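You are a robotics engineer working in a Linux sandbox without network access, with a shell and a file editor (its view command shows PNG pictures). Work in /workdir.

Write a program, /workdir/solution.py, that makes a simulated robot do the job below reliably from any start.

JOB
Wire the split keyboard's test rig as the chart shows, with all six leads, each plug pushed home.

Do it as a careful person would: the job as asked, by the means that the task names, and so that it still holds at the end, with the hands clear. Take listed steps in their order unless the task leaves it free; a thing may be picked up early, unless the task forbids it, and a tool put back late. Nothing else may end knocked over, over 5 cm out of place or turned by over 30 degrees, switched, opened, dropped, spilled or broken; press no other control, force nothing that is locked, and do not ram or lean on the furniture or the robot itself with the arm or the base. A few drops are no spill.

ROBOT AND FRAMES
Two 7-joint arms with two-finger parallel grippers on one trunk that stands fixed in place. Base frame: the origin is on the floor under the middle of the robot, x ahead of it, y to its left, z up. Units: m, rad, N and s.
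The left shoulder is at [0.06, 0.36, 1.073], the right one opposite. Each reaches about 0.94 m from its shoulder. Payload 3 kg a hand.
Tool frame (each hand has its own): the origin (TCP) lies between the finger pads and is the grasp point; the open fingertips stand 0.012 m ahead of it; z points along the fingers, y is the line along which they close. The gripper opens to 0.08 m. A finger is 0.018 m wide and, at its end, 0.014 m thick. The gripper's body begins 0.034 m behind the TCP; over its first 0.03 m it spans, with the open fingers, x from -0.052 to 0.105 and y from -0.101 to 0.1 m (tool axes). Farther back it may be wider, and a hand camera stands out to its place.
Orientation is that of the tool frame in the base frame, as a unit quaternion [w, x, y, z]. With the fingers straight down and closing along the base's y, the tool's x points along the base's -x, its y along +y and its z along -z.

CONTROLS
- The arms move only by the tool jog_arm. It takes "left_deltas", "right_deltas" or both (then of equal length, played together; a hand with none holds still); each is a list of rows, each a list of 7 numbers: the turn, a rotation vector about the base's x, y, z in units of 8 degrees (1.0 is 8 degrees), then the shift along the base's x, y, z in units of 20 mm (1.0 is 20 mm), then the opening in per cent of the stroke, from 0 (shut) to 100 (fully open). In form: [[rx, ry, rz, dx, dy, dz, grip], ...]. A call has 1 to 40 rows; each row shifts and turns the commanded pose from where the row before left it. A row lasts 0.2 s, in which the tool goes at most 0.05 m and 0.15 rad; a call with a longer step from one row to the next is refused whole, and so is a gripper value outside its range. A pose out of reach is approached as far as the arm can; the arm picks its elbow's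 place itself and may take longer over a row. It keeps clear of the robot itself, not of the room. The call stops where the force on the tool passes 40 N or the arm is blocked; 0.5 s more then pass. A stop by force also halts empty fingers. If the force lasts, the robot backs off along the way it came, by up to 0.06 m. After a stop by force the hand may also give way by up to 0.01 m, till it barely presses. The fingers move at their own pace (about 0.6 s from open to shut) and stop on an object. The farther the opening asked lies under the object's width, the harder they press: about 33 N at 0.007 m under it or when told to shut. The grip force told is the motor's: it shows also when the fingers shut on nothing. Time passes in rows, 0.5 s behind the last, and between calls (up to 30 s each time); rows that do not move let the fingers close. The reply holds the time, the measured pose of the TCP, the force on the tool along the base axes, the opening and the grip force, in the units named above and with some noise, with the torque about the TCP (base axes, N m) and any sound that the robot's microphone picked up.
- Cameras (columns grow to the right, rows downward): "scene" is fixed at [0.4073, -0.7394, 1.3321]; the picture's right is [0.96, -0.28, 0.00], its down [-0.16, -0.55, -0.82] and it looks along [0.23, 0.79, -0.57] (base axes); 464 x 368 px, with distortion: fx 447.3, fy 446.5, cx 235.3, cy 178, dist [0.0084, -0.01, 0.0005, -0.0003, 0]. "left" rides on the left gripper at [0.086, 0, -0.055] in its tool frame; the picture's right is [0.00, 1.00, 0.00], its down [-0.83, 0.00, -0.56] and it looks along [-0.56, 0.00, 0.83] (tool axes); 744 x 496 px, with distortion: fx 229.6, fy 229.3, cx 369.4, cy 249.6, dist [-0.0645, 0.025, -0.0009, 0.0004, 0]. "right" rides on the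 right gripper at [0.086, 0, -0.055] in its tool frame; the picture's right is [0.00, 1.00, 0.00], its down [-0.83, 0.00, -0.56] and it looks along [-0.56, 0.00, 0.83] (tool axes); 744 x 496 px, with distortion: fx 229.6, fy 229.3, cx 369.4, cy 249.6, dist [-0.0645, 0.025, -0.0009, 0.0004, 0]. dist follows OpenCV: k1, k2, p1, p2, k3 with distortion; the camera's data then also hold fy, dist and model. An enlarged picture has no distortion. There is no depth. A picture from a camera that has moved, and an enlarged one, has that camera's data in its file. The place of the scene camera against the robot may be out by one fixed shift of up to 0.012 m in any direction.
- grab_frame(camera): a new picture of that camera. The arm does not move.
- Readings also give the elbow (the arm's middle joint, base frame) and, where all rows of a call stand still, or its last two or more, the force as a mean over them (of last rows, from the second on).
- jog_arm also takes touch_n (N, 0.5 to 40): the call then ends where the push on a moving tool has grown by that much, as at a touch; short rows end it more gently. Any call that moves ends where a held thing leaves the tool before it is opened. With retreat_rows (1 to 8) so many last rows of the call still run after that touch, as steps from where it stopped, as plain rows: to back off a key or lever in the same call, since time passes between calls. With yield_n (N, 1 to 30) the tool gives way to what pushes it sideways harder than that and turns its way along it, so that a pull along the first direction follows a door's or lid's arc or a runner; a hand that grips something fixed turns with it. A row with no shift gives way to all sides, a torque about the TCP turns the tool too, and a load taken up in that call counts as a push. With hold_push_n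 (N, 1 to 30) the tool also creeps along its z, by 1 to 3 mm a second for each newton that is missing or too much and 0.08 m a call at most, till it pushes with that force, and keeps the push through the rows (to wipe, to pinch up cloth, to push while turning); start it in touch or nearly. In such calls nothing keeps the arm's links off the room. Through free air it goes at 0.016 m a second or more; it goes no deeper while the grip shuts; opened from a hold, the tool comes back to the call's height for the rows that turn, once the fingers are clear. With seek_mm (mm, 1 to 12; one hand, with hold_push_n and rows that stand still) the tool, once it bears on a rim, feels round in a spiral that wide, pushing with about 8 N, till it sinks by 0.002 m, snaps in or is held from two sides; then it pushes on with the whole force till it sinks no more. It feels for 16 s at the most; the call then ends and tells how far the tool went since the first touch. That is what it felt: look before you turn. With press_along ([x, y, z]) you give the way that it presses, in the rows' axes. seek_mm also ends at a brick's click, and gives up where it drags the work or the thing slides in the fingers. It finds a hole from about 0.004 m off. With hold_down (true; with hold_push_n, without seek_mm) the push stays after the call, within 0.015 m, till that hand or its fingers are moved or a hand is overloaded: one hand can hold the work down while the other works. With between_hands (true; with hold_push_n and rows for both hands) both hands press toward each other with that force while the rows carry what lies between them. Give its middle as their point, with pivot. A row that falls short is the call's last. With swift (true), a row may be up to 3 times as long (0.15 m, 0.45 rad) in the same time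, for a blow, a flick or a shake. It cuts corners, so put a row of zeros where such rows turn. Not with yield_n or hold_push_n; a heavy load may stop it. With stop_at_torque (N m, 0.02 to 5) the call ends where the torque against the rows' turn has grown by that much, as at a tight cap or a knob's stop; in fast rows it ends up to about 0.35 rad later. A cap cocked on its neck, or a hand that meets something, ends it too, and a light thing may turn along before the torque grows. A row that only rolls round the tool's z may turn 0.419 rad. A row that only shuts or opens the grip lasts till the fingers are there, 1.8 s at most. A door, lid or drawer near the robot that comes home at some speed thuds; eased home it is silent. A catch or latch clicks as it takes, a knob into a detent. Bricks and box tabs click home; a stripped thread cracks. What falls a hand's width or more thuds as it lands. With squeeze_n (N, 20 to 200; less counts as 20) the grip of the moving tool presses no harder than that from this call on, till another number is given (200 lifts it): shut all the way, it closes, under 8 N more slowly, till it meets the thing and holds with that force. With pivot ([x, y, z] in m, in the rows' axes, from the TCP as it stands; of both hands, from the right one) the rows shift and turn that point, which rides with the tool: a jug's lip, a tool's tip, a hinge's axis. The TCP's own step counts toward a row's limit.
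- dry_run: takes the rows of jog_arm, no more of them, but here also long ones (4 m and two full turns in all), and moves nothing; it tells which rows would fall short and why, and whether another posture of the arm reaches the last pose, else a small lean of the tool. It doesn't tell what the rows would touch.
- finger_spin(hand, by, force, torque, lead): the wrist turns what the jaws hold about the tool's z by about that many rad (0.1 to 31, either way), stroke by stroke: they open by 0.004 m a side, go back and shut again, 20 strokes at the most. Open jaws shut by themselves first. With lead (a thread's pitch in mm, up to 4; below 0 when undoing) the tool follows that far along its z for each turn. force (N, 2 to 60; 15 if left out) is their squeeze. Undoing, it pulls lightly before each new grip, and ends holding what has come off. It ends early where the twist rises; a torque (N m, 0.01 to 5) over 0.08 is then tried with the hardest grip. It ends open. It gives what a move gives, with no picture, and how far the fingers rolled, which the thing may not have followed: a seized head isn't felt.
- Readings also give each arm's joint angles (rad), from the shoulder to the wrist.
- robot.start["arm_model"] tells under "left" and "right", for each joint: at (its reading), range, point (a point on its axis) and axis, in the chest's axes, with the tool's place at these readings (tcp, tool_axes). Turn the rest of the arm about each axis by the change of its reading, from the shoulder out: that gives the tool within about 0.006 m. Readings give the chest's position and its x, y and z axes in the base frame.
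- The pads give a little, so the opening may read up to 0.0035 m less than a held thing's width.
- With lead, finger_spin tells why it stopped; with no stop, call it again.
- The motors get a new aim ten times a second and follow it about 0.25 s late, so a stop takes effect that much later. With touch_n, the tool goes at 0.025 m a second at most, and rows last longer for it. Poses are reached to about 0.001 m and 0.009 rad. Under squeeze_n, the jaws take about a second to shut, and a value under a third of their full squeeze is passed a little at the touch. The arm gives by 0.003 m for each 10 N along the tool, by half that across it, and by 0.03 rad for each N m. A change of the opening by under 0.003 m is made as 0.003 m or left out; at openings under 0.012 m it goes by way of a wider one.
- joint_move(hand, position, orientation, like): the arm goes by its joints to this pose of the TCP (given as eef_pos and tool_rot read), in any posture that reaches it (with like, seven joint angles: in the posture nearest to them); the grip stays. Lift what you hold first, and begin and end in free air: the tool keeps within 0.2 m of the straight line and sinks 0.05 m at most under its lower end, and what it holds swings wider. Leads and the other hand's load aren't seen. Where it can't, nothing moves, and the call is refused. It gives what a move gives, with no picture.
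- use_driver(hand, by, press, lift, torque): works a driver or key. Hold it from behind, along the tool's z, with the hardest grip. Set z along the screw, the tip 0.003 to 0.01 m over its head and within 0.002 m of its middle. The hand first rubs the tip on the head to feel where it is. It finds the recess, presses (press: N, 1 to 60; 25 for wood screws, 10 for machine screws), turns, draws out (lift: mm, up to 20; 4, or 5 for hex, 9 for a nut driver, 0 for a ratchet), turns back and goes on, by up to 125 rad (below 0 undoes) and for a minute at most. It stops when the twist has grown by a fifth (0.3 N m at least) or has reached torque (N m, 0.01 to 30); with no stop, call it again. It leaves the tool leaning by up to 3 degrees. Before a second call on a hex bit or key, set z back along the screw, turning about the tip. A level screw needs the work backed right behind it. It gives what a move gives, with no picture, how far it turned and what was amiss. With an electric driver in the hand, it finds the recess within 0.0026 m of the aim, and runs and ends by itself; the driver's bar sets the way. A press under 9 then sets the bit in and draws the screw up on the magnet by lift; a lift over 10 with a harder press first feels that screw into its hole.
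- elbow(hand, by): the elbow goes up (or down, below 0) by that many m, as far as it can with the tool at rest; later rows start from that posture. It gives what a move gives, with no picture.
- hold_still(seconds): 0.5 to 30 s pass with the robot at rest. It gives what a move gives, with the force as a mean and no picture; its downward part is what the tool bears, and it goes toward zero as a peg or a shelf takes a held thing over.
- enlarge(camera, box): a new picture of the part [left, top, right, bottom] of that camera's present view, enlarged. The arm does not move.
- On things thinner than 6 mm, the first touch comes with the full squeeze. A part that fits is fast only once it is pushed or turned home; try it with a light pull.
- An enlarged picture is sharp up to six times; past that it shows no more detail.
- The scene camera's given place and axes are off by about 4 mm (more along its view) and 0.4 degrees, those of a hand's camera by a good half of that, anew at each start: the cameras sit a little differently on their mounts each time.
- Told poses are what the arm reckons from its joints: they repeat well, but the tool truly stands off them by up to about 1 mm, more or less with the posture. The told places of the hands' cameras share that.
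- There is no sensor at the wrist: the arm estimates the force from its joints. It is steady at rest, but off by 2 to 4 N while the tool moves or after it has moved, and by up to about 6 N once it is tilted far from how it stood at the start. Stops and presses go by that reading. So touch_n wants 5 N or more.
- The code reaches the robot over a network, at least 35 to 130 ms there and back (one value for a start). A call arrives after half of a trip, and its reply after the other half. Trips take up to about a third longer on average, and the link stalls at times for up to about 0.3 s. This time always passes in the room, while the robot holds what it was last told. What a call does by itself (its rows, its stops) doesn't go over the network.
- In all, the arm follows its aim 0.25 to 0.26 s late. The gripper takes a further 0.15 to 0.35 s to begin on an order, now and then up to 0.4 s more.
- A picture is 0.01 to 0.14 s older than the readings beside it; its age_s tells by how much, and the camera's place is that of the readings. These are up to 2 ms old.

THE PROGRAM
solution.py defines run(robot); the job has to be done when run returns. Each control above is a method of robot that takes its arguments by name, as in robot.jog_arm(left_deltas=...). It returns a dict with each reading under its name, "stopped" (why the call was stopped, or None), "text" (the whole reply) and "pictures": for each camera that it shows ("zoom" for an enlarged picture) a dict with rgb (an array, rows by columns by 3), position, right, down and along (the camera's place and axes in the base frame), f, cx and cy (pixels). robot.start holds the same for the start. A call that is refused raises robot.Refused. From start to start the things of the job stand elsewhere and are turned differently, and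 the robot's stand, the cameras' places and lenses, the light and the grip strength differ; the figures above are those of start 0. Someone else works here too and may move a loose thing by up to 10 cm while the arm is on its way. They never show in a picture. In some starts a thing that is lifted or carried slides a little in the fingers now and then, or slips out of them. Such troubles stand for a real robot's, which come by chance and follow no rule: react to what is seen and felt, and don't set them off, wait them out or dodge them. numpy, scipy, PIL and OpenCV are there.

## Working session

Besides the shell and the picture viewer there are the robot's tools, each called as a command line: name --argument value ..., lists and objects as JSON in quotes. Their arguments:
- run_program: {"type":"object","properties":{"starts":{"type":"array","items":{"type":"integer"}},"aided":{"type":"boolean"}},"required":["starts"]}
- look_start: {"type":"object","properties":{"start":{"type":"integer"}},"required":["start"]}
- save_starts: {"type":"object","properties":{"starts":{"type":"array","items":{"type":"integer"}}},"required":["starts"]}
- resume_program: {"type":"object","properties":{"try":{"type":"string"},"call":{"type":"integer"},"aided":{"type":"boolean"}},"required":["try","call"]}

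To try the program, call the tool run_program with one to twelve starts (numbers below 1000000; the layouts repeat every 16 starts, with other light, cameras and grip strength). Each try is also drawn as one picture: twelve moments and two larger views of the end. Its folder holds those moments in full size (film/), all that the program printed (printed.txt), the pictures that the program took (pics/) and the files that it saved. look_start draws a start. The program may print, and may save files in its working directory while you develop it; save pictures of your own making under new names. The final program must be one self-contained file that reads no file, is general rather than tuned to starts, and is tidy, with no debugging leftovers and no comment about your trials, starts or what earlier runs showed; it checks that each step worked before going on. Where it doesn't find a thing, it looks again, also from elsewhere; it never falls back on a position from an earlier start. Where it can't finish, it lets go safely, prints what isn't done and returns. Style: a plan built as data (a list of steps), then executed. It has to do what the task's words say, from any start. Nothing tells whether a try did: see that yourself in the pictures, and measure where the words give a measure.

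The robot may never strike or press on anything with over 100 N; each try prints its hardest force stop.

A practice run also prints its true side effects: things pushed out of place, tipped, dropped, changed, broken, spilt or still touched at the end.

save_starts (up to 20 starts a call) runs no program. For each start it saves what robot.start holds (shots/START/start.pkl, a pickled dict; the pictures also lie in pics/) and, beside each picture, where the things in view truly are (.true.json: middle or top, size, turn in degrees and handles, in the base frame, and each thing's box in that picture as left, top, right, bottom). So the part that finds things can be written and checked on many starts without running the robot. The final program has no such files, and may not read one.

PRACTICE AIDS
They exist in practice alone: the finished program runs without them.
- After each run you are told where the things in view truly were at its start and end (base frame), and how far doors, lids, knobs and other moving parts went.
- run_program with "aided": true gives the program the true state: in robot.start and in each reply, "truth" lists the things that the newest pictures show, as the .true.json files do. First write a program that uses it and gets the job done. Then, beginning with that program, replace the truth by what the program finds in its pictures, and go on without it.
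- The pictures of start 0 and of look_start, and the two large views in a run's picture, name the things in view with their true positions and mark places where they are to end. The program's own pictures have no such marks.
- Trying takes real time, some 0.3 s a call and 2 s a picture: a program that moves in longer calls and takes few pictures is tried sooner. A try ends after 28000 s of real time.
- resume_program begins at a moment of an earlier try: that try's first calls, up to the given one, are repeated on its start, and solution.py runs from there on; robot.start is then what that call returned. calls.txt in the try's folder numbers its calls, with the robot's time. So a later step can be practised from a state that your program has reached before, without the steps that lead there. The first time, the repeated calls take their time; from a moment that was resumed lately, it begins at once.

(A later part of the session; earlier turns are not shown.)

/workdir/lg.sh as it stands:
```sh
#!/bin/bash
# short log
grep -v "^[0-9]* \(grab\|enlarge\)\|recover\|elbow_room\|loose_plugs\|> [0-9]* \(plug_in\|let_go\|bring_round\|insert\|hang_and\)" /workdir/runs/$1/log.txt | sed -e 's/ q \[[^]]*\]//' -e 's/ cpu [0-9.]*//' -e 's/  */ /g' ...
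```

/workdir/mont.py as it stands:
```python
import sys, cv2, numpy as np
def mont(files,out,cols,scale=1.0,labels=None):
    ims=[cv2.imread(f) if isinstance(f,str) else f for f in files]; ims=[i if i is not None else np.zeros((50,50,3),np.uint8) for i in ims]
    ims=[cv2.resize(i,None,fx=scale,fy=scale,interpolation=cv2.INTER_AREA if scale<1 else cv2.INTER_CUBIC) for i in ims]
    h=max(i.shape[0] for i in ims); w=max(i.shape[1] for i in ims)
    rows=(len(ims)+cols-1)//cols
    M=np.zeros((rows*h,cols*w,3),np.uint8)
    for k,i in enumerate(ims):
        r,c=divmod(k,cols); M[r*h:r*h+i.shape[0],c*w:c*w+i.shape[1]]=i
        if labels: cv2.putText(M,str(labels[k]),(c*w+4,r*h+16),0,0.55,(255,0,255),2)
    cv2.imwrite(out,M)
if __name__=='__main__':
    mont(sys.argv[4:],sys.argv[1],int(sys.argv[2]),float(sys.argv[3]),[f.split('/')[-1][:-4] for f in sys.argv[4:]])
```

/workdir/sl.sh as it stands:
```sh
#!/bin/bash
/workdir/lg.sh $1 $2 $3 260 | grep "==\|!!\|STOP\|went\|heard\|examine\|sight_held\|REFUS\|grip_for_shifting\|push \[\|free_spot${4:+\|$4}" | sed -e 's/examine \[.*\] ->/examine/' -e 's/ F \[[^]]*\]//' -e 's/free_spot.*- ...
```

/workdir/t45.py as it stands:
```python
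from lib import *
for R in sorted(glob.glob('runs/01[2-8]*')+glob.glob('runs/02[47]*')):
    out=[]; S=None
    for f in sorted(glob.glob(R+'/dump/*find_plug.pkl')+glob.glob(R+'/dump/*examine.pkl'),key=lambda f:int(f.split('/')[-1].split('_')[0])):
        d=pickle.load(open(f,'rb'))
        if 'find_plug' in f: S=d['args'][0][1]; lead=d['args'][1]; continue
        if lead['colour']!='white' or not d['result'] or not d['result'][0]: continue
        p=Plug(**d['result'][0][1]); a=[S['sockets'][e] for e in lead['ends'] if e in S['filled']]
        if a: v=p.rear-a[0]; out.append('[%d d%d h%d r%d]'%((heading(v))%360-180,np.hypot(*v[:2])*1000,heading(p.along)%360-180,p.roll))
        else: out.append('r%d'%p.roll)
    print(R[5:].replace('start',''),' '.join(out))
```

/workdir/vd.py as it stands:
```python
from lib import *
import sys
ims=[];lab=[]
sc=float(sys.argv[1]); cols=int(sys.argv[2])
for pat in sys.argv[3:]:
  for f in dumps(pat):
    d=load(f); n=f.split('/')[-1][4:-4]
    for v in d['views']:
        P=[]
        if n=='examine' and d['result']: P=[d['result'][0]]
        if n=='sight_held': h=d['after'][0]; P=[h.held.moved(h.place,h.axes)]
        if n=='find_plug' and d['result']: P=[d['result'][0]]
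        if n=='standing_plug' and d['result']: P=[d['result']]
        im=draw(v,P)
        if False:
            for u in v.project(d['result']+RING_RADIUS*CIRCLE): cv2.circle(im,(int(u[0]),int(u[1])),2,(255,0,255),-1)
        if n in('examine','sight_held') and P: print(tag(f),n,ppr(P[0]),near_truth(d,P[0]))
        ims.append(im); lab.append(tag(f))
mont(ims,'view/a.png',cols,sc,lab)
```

```bash
cd /workdir && python - <<'P'
from lib import *
P
python vd.py 0.6 4 '035_start87/dump/4[012]*sight_box*' '035_start91/dump/4[56]*sight_box*' '035_start91/dump/5[01]*sight_box*' '035_start91/dump/65*sight_box*' '035_start80/dump/29*sight_box*' '035_start80/dump/36*sight_box*' '035_start83/dump/44*sight_box*' '035_start89/dump/4[01]*sight_box*' '035_start91/dump/30*sight_box*'; ls runs/035_start87/dump | grep "^4"
```

```text
405_free_spot.pkl
411_sight_held.pkl
413_sight_box.pkl
417_sight_box.pkl
421_sight_box.pkl
453_find_plug.pkl
459_examine.pkl
468_sight_held.pkl
470_sight_box.pkl
473_sight_box.pkl
```

View /workdir/view/a.png

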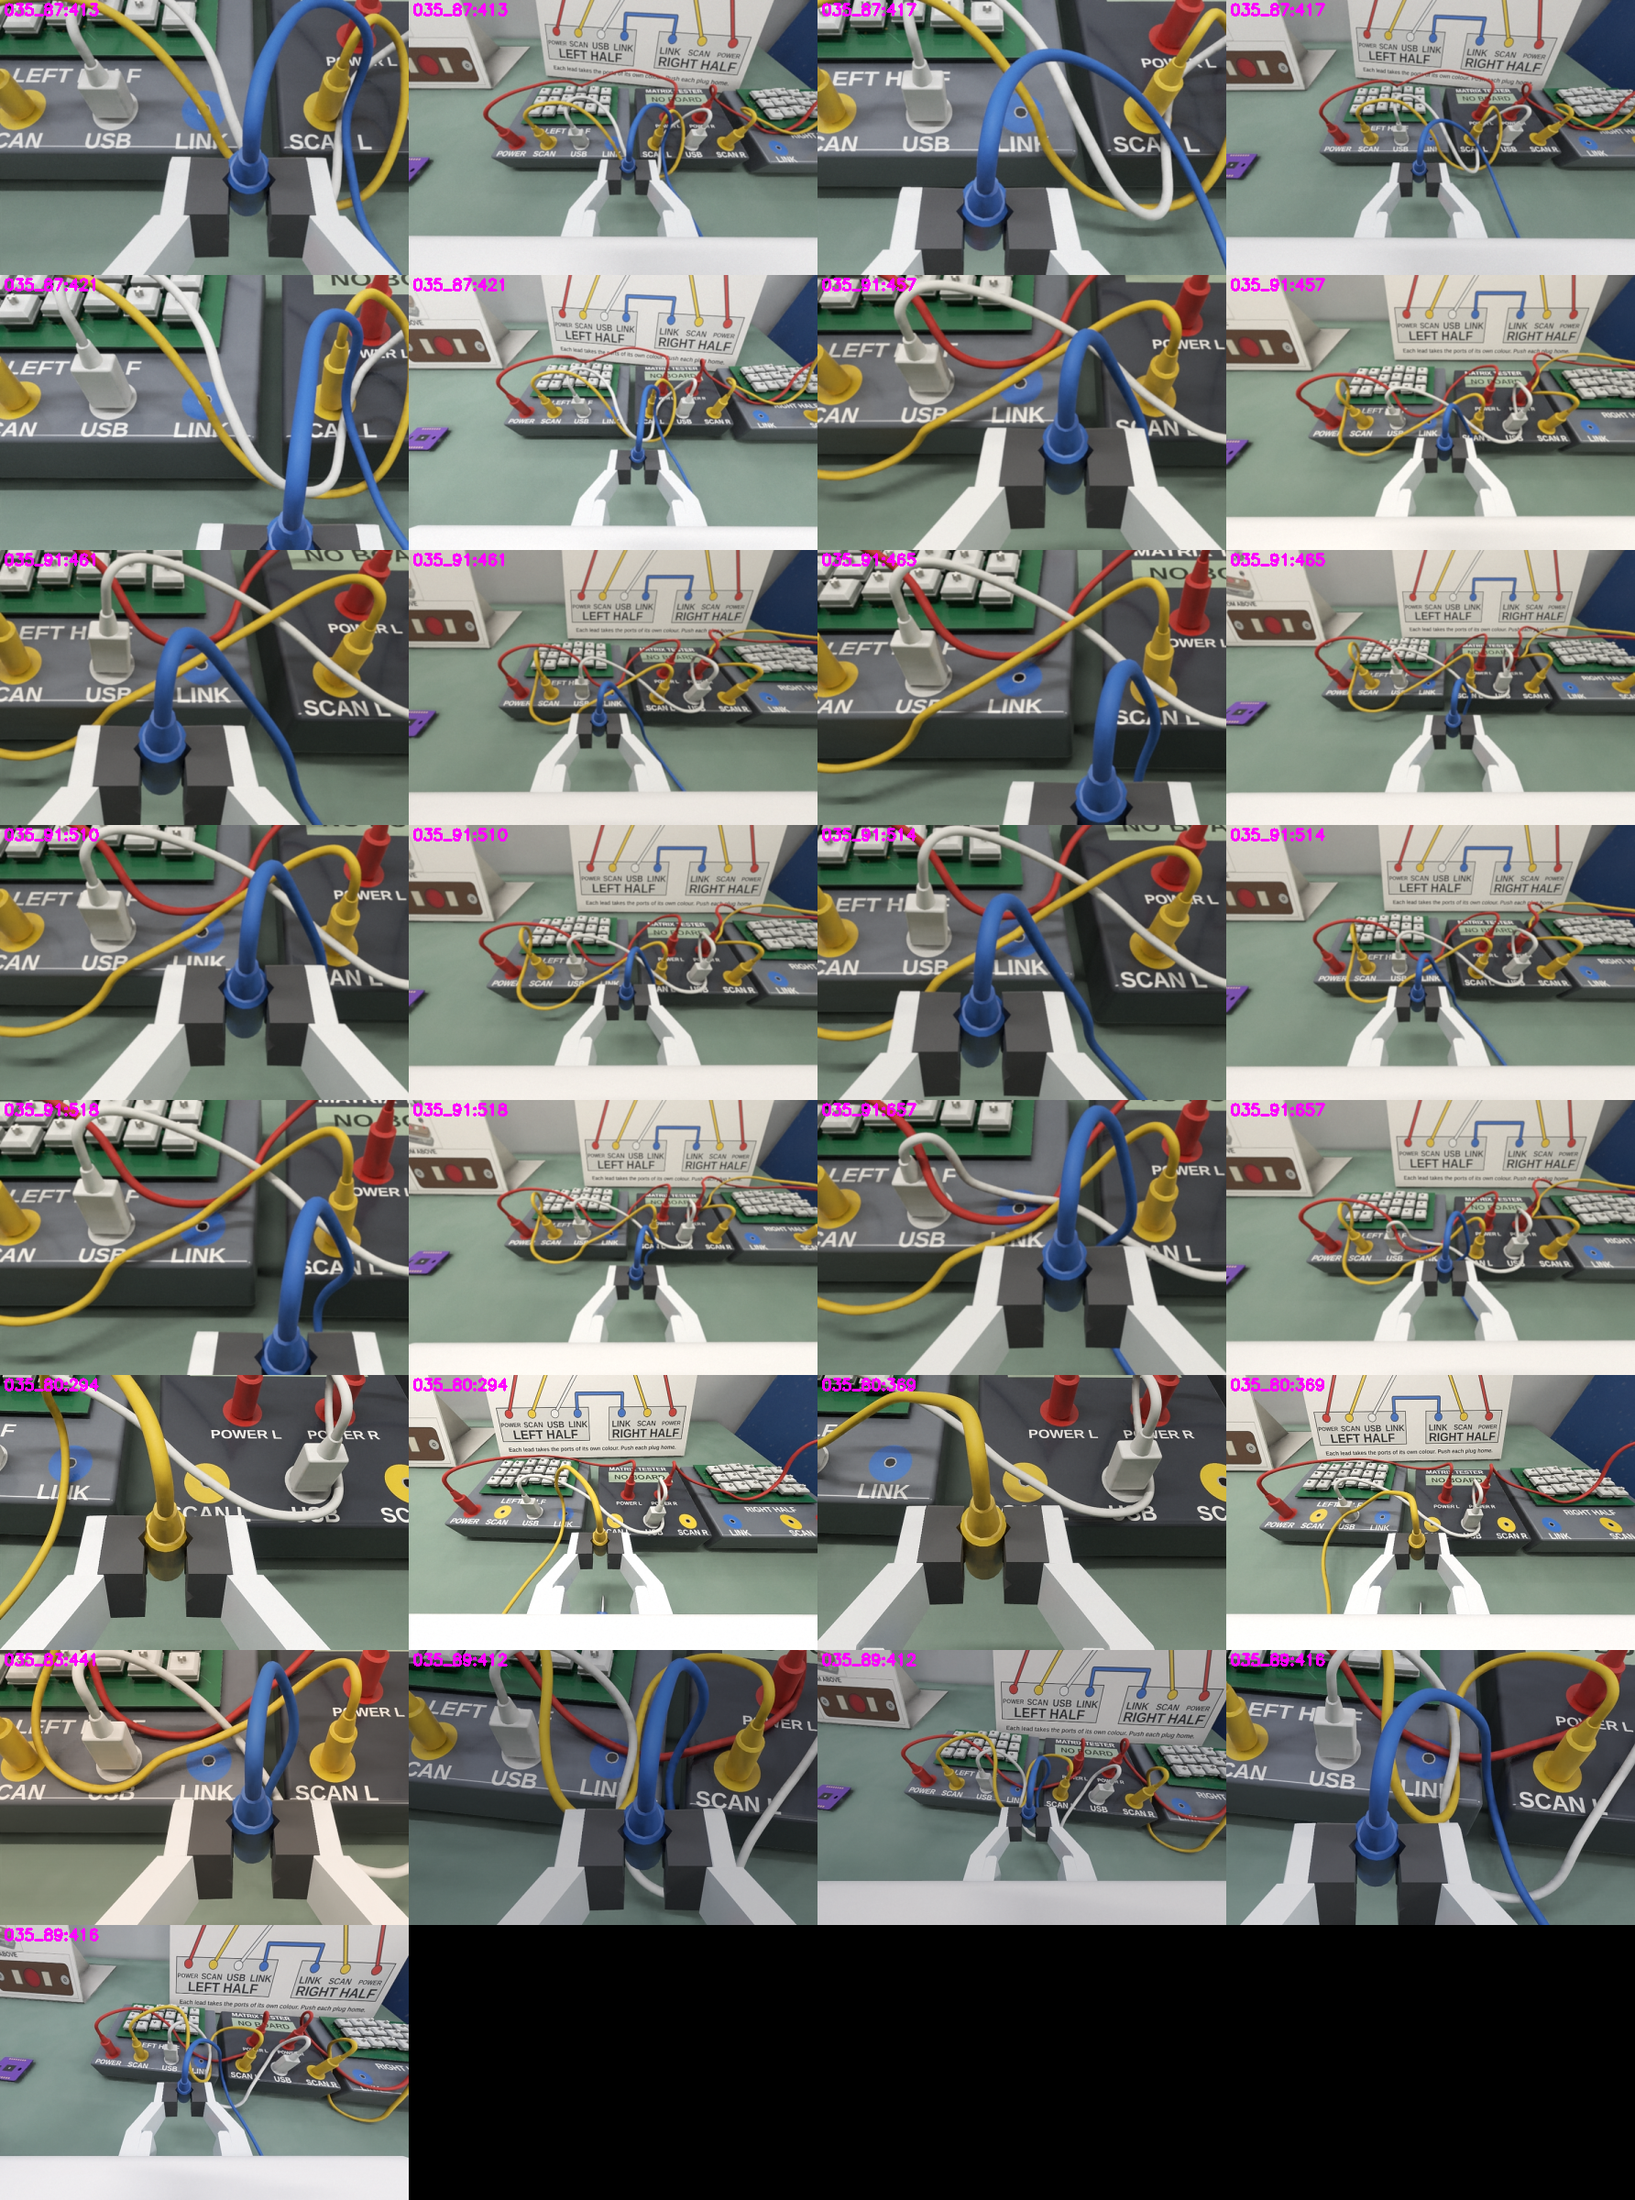

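```bash
cd /workdir && cat > sp.py <<'P'
import re,glob,sys,numpy as np
num=lambda s:[float(v) for v in re.findall(r'-?\d+\.?\d*(?:e-?\d+)?',s)]
for R in sorted(sum((glob.glob('runs/'+a) for a in sys.argv[1:]),[])):
    L=open(R+'/log.txt').read().split('\n')
    for i,l in enumerate(L):
        if '> ' in l and ' regrip [' in l:
            seq=[];end=None
            for m in L[i+1:]:
                if m.startswith('  >'): end=m; break
                if 'jog_a' in m: seq.append((num(m.split('] z')[0].split('[')[1])[2],num(m.split(' F [')[1].split(']')[0])[2],'snap' in m,float(m.split('gap ')[1].split()[0]),num(m.split('] z [')[1].split(']')[0])[2]))
            if ' push [' not in end: continue
            neck=num(l.split('[')[2])[2]; step=next(m for m in L[i::-1] if m.startswith('==') and 'plug_in' in m).split('[. ')[1]
            sn=[k for k,s in enumerate(seq) if s[2]]
            print(R[5:].replace('start',''),l.split()[1],step[:22].ljust(22),'touch %.1f'%((seq[0][0]-neck)*1e3),'deep %.1f F%.0f'%((seq[-2][0]-neck)*1e3,seq[-2][1]-seq[0][1]),'rest %.1f'%((seq[-1][0]-neck)*1e3),'snapF %.0f/%.0f'%(seq[sn[0]-1][1]-seq[0][1],seq[sn[0]][1]-seq[0][1]) if sn else '-','gap %.1f'%(seq[-1][3]*1e3),'z%.2f'%seq[0][4],end.split('->')[1].split()[0])
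P
python sp.py '01[2-9]*' '02*' '035*'; cat sn2.py | head -30
```

```text
import glob,re,sys,numpy as np
rows=[]
for f in sorted(sum((glob.glob('runs/%s/log.txt'%a) for a in sys.argv[1:]),[])):
    L=open(f).read().split('\n'); col='?'; J=[]
    for i,l in enumerate(L):
        if l.startswith('==') and 'plug_in' in l: col=re.search(r'\[\. (\w+)',l)[1]
        j=re.match(r'(\d+) t\d+ jog_a (\w) (\d+) (\[.*?\]) z .* gap (\S+) F (\[.*?\])',l)
        if j: J.append((int(j[1]),eval(j[4])[2]*1000,eval(j[6])[2],'snap' in l,col,'first touch' in l,'T7' in l,float(j[5])))
    for k,j in enumerate(J):
        if j[3] and k+1<len(J):
            rows.append((round(J[k-1][1]-j[1],1),round(J[k-1][1]-J[k+1][1],1),j[4],'F',J[k-1][2],j[2],J[k+1][2],'seek' if j[5] else 'T7' if j[6] else '','neck' if j[7]<0.008 else '',f.split('/')[1],j[0]))
rows.sort(key=lambda r:r[1]-r[0])
print(len(rows),np.percentile([r[0] for r in rows],[1,5,25,50,75,95]))
for r in rows[:14]: print(*r)
print([r for r in rows if r[7]])Traceback (most recent call last):
  File "/workdir/sp.py", line 4, in <module>
    L=open(R+'/log.txt').read().split('\n')
      ~~~~^^^^^^^^^^^^^^
FileNotFoundError: [Errno 2] No such file or directory: 'runs/015_start50/log.txt'
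```

```bash
cd /workdir && python sp.py '01[6-9]*' '02[047]*' '035*'; python sn2.py '02[47]*' '035*' | cut -c1-400
```

```text
279 [0.334 2.18  3.9   4.1   4.3   4.6  ]
0.4 -1.5 blue F 21.7 25.0 5.6  neck 024_start59 491
0.1 -1.6 blue F 23.2 27.5 5.4  neck 035_start83 465
0.9 -0.8 blue F 8.5 11.9 -2.2  neck 035_start91 647
-0.2 -1.7 yellow F 24.0 29.5 5.6  neck 035_start80 359
4.5 3.3 white F 8.2 -6.8 -8.6 T7  027_start66 779
4.3 3.6 white F 9.8 -7.4 -7.5 T7  035_start82 232
0.0 -0.5 blue F 25.7 29.5 4.2  neck 035_start87 447
4.3 3.8 red F 9.3 -5.2 -6.8 T7  035_start89 131
2.7 2.4 blue F 30.8 25.0 4.7  neck 035_start80 545
2.2 1.9 white F 15.0 16.3 5.0   035_start87 196
3.5 3.2 white F 14.2 18.8 4.4   027_start67 231
4.1 3.8 red F 15.3 13.2 0.1   027_start71 108
4.4 4.2 red F 19.9 14.1 5.8   024_start50 212
4.3 4.1 white F 11.5 8.4 -2.5   024_start50 566
[(4.5, 3.3, 'white', 'F', 8.2, -6.8, -8.6, 'T7', '', '027_start66', 779), (4.3, 3.6, 'white', 'F', 9.8, -7.4, -7.5, 'T7', '', '035_start82', 232), (4.3, 3.8, 'red', 'F', 9.3, -5.2, -6.8, 'T7', '', '035_start89', 131), (4.5, 4.5, 'red', 'F', 11.3, 2.7, 2.5, 'T7', '', '035_start90', 102)]Traceback (most recent call last):
  File "/workdir/sp.py", line 4, in <module>
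    L=open(R+'/log.txt').read().split('\n')
      ~~~~^^^^^^^^^^^^^^
FileNotFoundError: [Errno 2] No such file or directory: 'runs/017_start50/log.txt'
```

```bash
cd /workdir && python sp.py '018*' '024*' '027*' '035*'
```

```text
018_50 77 red tester POWER L]    touch 0.0 deep -5.1 F9 rest -5.1 snapF 11/9 gap 5.3 z-0.47 True
018_50 117 red left POWER]        touch 0.4 deep -4.2 F12 rest -4.1 snapF 14/12 gap 5.3 z-0.24 True
018_50 325 red right POWER]       touch -0.2 deep -5.1 F12 rest -5.0 snapF 14/12 gap 5.5 z-0.27 True
018_50 406 white tester USB]      touch -0.7 deep -5.7 F10 rest -5.6 snapF 13/10 gap 5.5 z-0.26 True
018_50 446 white left USB]        touch -0.3 deep -5.4 F13 rest -5.3 snapF 15/13 gap 5.3 z-0.24 True
018_50 495 yellow tester SCAN L]  touch -0.2 deep -5.4 F10 rest -5.4 snapF 12/10 gap 6.0 z-0.29 True
018_50 535 yellow left SCAN]      touch -0.7 deep -5.1 F12 rest -5.0 snapF 15/12 gap 6.0 z-0.21 True
018_50 580 yellow tester SCAN R]  touch -0.3 deep -5.3 F10 rest -5.2 snapF 13/10 gap 6.0 z-0.26 True
018_50 623 yellow right SCAN]     touch -0.1 deep -5.8 F10 rest -5.8 snapF 13/10 gap 6.2 z-0.22 True
018_50 677 blue left LINK]        touch 1.0 deep -4.2 F10 rest -4.1 snapF 12/10 gap 5.5 z-0.29 True
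018_50 716 blue right LINK]       touch -0.1 deep -4.8 F11 rest -4.8 snapF 14/11 gap 5.7 z-0.21 True
018_55 69 red tester POWER L]    touch 0.8 deep -9.6 F22 rest -6.6 snapF 29/22 gap 1.7 z-0.46 True
018_55 117 red left POWER]        touch 0.1 deep -4.4 F15 rest -4.2 snapF 16/15 gap 5.3 z-0.21 True
018_55 161 red tester POWER R]    touch 0.1 deep -4.4 F13 rest -4.4 snapF 14/13 gap 4.8 z-0.41 True
018_55 233 white tester USB]      touch -0.5 deep -5.0 F12 rest -4.9 snapF 14/12 gap 4.8 z-0.26 True
018_55 601 yellow tester SCAN L]  touch 0.5 deep -4.3 F9 rest -4.2 snapF 12/9 gap 5.0 z-0.33 True
018_55 640 yellow left SCAN]      touch 0.0 deep -4.8 F11 rest -4.6 snapF 14/11 gap 5.5 z-0.17 True
018_55 684 yellow tester SCAN R]  touch -0.7 deep -5.8 F10 rest -5.7 snapF 17/10 gap 5.5 z-0.25 True
018_55 723 yellow right SCAN]     touch -0.2 deep -4.6 F9 rest -4.6 snapF 12/9 gap 5.0 z-0.24 True
018_55 766 blue left LINK]        touch 0.5 deep -4.7 F19 rest -4.5 snapF 21/19 gap 5.0 z-0.31 True
018_56 79 red tester POWER L]    touch -0.6 deep -5.5 F16 rest -5.4 snapF 15/16 gap 5.4 z-0.48 True
018_56 146 red left POWER]        touch -0.4 deep -5.1 F18 rest -4.9 snapF 19/18 gap 5.8 z-0.22 True
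018_56 197 red tester POWER R]    touch 0.5 deep -4.5 F10 rest -4.4 snapF 12/10 gap 4.8 z-0.44 True
018_56 236 red right POWER]       touch 0.1 deep -4.4 F9 rest -4.4 snapF 13/9 gap 5.1 z-0.29 True
018_56 278 white tester USB]      touch -0.1 deep -5.0 F12 rest -4.9 snapF 13/12 gap 4.5 z-0.26 True
018_56 316 white left USB]        touch 0.0 deep -5.0 F10 rest -5.0 snapF 13/10 gap 4.5 z-0.24 True
018_56 359 yellow tester SCAN L]  touch -0.2 deep -5.5 F10 rest -5.4 snapF 13/10 gap 6.1 z-0.28 True
018_56 397 yellow left SCAN]      touch -1.0 deep -6.4 F11 rest -6.3 snapF 14/11 gap 6.1 z-0.24 True
018_56 461 yellow tester SCAN R]  touch 0.0 deep -4.8 F11 rest -4.7 snapF 13/11 gap 5.4 z-0.28 True
018_56 500 yellow right SCAN]     touch 0.1 deep -4.2 F8 rest -4.3 snapF 11/8 gap 5.4 z-0.21 True
018_56 542 blue left LINK]        touch -0.2 deep -5.2 F11 rest -5.1 snapF 14/11 gap 5.4 z-0.31 True
018_56 589 blue right LINK]       touch 0.2 deep -4.5 F13 rest -4.4 snapF 16/13 gap 5.1 z-0.19 True
018_57 75 red tester POWER L]    touch 0.4 deep -4.1 F12 rest -4.0 snapF 14/12 gap 5.0 z-0.43 True
018_57 151 red left POWER]        touch 0.4 deep -4.6 F13 rest -4.5 snapF 14/13 gap 5.0 z-0.26 True
018_57 195 red tester POWER R]    touch 0.6 deep -4.2 F14 rest -4.2 snapF 15/14 gap 5.0 z-0.44 True
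018_57 235 red right POWER]       touch -0.4 deep -5.5 F12 rest -5.4 snapF 14/12 gap 5.4 z-0.27 True
018_57 279 white tester USB]      touch -0.2 deep -5.2 F12 rest -5.1 snapF 14/12 gap 5.0 z-0.29 True
018_57 319 white left USB]        touch -2.8 deep -9.2 F24 rest -8.8 snapF 27/24 gap 0.0 z-0.23 True
018_57 366 yellow tester SCAN L]  touch -0.7 deep -5.7 F11 rest -5.6 snapF 13/11 gap 5.8 z-0.35 True
018_57 411 yellow left SCAN]      touch 0.6 deep -5.0 F12 rest -4.9 snapF 14/12 gap 5.8 z-0.27 True
018_57 457 yellow tester SCAN R]  touch 0.2 deep -4.6 F10 rest -4.6 snapF 11/10 gap 5.4 z-0.31 True
018_57 499 yellow right SCAN]     touch -0.6 deep -5.8 F10 rest -5.7 snapF 12/10 gap 5.8 z-0.19 True
018_57 560 blue left LINK]        touch 0.4 deep -4.5 F10 rest -4.5 snapF 13/10 gap 5.4 z-0.27 True
018_57 601 blue right LINK]       touch 0.1 deep -5.0 F12 rest -4.9 snapF 12/12 gap 5.4 z-0.22 True
024_59 274 yellow tester SCAN L]  touch -1.4 deep -6.2 F20 rest -6.1 snapF 20/20 gap 5.4 z-0.23 True
024_59 485 blue left LINK]        touch -2.0 deep -4.6 F25 rest -2.7 snapF 21/25 gap 6.2 z-0.23 True
024_64 164 red tester POWER R]    touch 0.1 deep -4.5 F10 rest -4.4 snapF 13/10 gap 5.3 z-0.43 True
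027_66 275 white tester USB]      touch -14.6 deep -14.6 F0 rest -14.3 - gap 0.0 z-0.35 False
027_66 783 white tester USB]      touch 1.0 deep -0.8 F30 rest 0.3 - gap 2.2 z-0.25 False
035_80 311 yellow tester SCAN L]  touch 0.6 deep -1.1 F29 rest -0.7 - gap 5.0 z-0.23 False
035_80 352 yellow tester SCAN L]  touch -2.1 deep -5.3 F28 rest -3.8 snapF 23/28 gap 6.0 z-0.22 False
035_80 535 blue left LINK]        touch -0.1 deep -4.0 F24 rest -3.7 snapF 30/24 gap 4.7 z-0.26 True
035_83 458 blue left LINK]        touch -2.2 deep -5.3 F27 rest -3.6 snapF 23/27 gap 6.3 z-0.28 False
035_87 440 blue left LINK]        touch -0.8 deep -2.4 F27 rest -1.9 snapF 23/27 gap 5.1 z-0.31 True
035_89 438 blue left LINK]        touch 0.1 deep -1.7 F29 rest 0.7 - gap 4.9 z-0.31 False
035_91 311 yellow left SCAN]      touch 0.4 deep -6.5 F29 rest -6.1 - gap 6.5 z-0.21 False
035_91 483 blue left LINK]        touch -0.4 deep -6.1 F29 rest -5.6 - gap 6.2 z-0.23 False
035_91 535 blue left LINK]        touch 0.6 deep -6.0 F29 rest -5.3 - gap 6.2 z-0.26 False
035_91 590 blue left LINK]        touch -0.2 deep -6.0 F29 rest -4.4 - gap 6.5 z-0.27 False
035_91 643 blue left LINK]        touch -0.5 deep -1.6 F20 rest 0.1 snapF 16/20 gap 5.3 z-0.25 False
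035_91 682 blue left LINK]        touch 0.0 deep -6.1 F31 rest -5.0 - gap 6.5 z-0.22 False
```

```bash
cd /workdir && sed -i "s#glob.glob('runs/01\[2-8\]\*')+glob.glob('runs/02\[47\]\*')#sum((glob.glob('runs/'+a) for a in sys.argv[1:]),[])#; s/^from lib import \*/from lib import *\nimport sys/" t45.py && python t45.py '035*'; ./sl.sh 035_start82 235 400 | cut -c1-100; python vd.py 0.6 4 '035_start82/dump/2[3-9]*find*' '035_start82/dump/3[0-9]*find*' '035_start82/dump/24*exam*' '035_start82/dump/13[34]*find*' >/dev/null
```

```text
035_80 r-2 [8 d159 h21 r3]
035_81 
035_82 r3 [1 d239 h16 r88] [-2 d213 h28 r88] [30 d246 h48 r-87] [-1 d212 h29 r87] [-34 d247 h-19 r87] [-2 d212 h30 r89] [30 d248 h48 r-87] [-2 d213 h28 r88] [-34 d247 h-19 r88] [-2 d211 h29 r88] [30 d249 h48 r-85] [-1 d212 h22 r89] [-33 d247 h-19 r87] [-2 d211 h27 r89] [30 d248 h49 r-86] [-1 d211 h23 r88] [-33 d247 h-19 r89] [-2 d211 h28 r88] [30 d247 h48 r-86] [-1 d211 h22 r88] [-33 d248 h-20 r88] [-2 d211 h27 r88] [30 d249 h48 r-87] [-1 d211 h23 r88] [-33 d247 h-18 r87] [-2 d210 h27 r88] [30 d248 h49 r-86] [-2 d211 h22 r88] [-34 d246 h-19 r87] [-2 d210 h26 r87] [30 d248 h48 r-87] [-1 d212 h21 r87] [-33 d247 h-20 r87] [-2 d211 h25 r89] [31 d248 h47 r-87] [-1 d211 h22 r88] [-29 d215 h-37 r-2]
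035_83 r-1 r-3 [7 d144 h11 r-87] [-3 d212 h35 r-62] [28 d253 h54 r2]
035_84 r-2 [18 d163 h25 r3]
035_85 r4 [12 d160 h15 r2]
035_86 r-2 [-2 d211 h21 r-2]
035_87 r-5 [10 d224 h15 r3]
035_88 r0 [1 d225 h9 r-84] [-3 d219 h34 r-3] [0 d197 h24 r-4]
035_89 r-1 [19 d218 h34 r-85] [-4 d214 h31 r-31]
035_90 r0 [11 d247 h4 r2]
035_91 r-3 [9 d156 h18 r2]
== 235 white left USB]
 > 244 examine [<white [ 0.5382 -0.0186 0.7478] az-164 p0.3 r88 q0.82>
 > 248 shift True
 > 248 spot [ 0.5704 -0.0102 0.7419]
 > 266 examine [<white [ 0.5659 -0.0075 0.7503] az-152 p12.4 r-91 q0.81>
 > 271 shift True
 > 271 spot [ 0.5704 -0.1487 0.7419]
 > 288 examine [<white [ 0.57 -0.1447 0.7479] az-131 p3.7 r-87 q0.81>
 > 292 shift True
 > 292 spot [ 0.5704 -0.0102 0.7419]
 > 309 examine [<white [ 0.5667 -0.0082 0.7508] az-151 p13.7 r-92 q0.79>
 > 314 shift True
 > 314 spot [0.5704 0.1313 0.7419]
320 t617 r 9 [0.5703, 0.1318, 0.7582] gap 0.0082 STOP: touch T7
 > 339 examine [<white [0.5734 0.1336 0.7497] az161 p13.1 r87 q0.71>
 > 344 shift True
 > 344 spot [ 0.5704 -0.0102 0.7419]
 > 365 examine [<white [ 0.5677 -0.0055 0.7497] az-150 p15.0 r-91 q0.51>
 > 369 shift True
 > 369 spot [ 0.5704 -0.1487 0.7419]
== 377 white left USB]
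 > 388 examine [<white [ 0.5688 -0.1461 0.7476] az-131 p3.8 r-88 q0.81>
 > 393 shift True
 > 393 spot [ 0.5704 -0.0102 0.7419]
```

View /workdir/view/a.png

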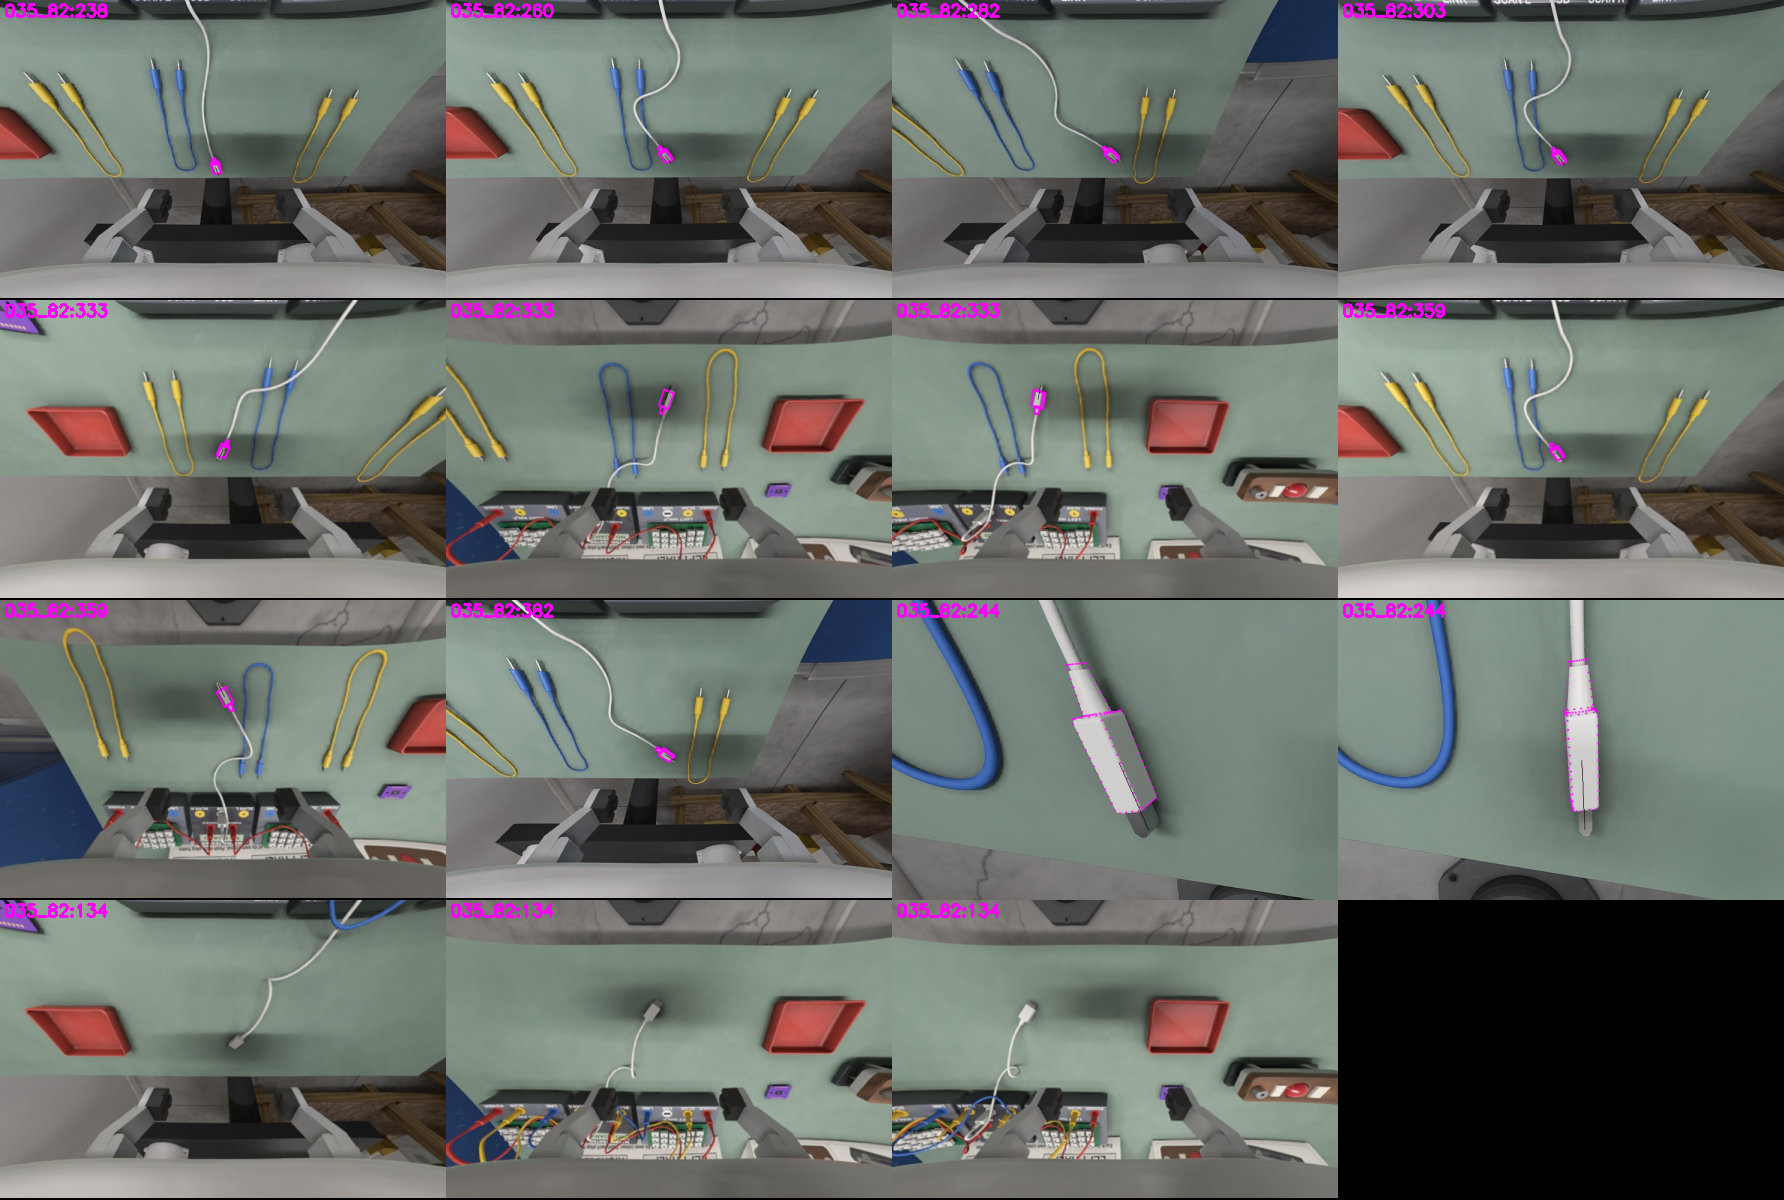

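save_starts --starts '[82]'

```text
shots/82: start.pkl, pics/000_scene.true.json, pics/000_right.true.json, pics/000_left.true.json
```

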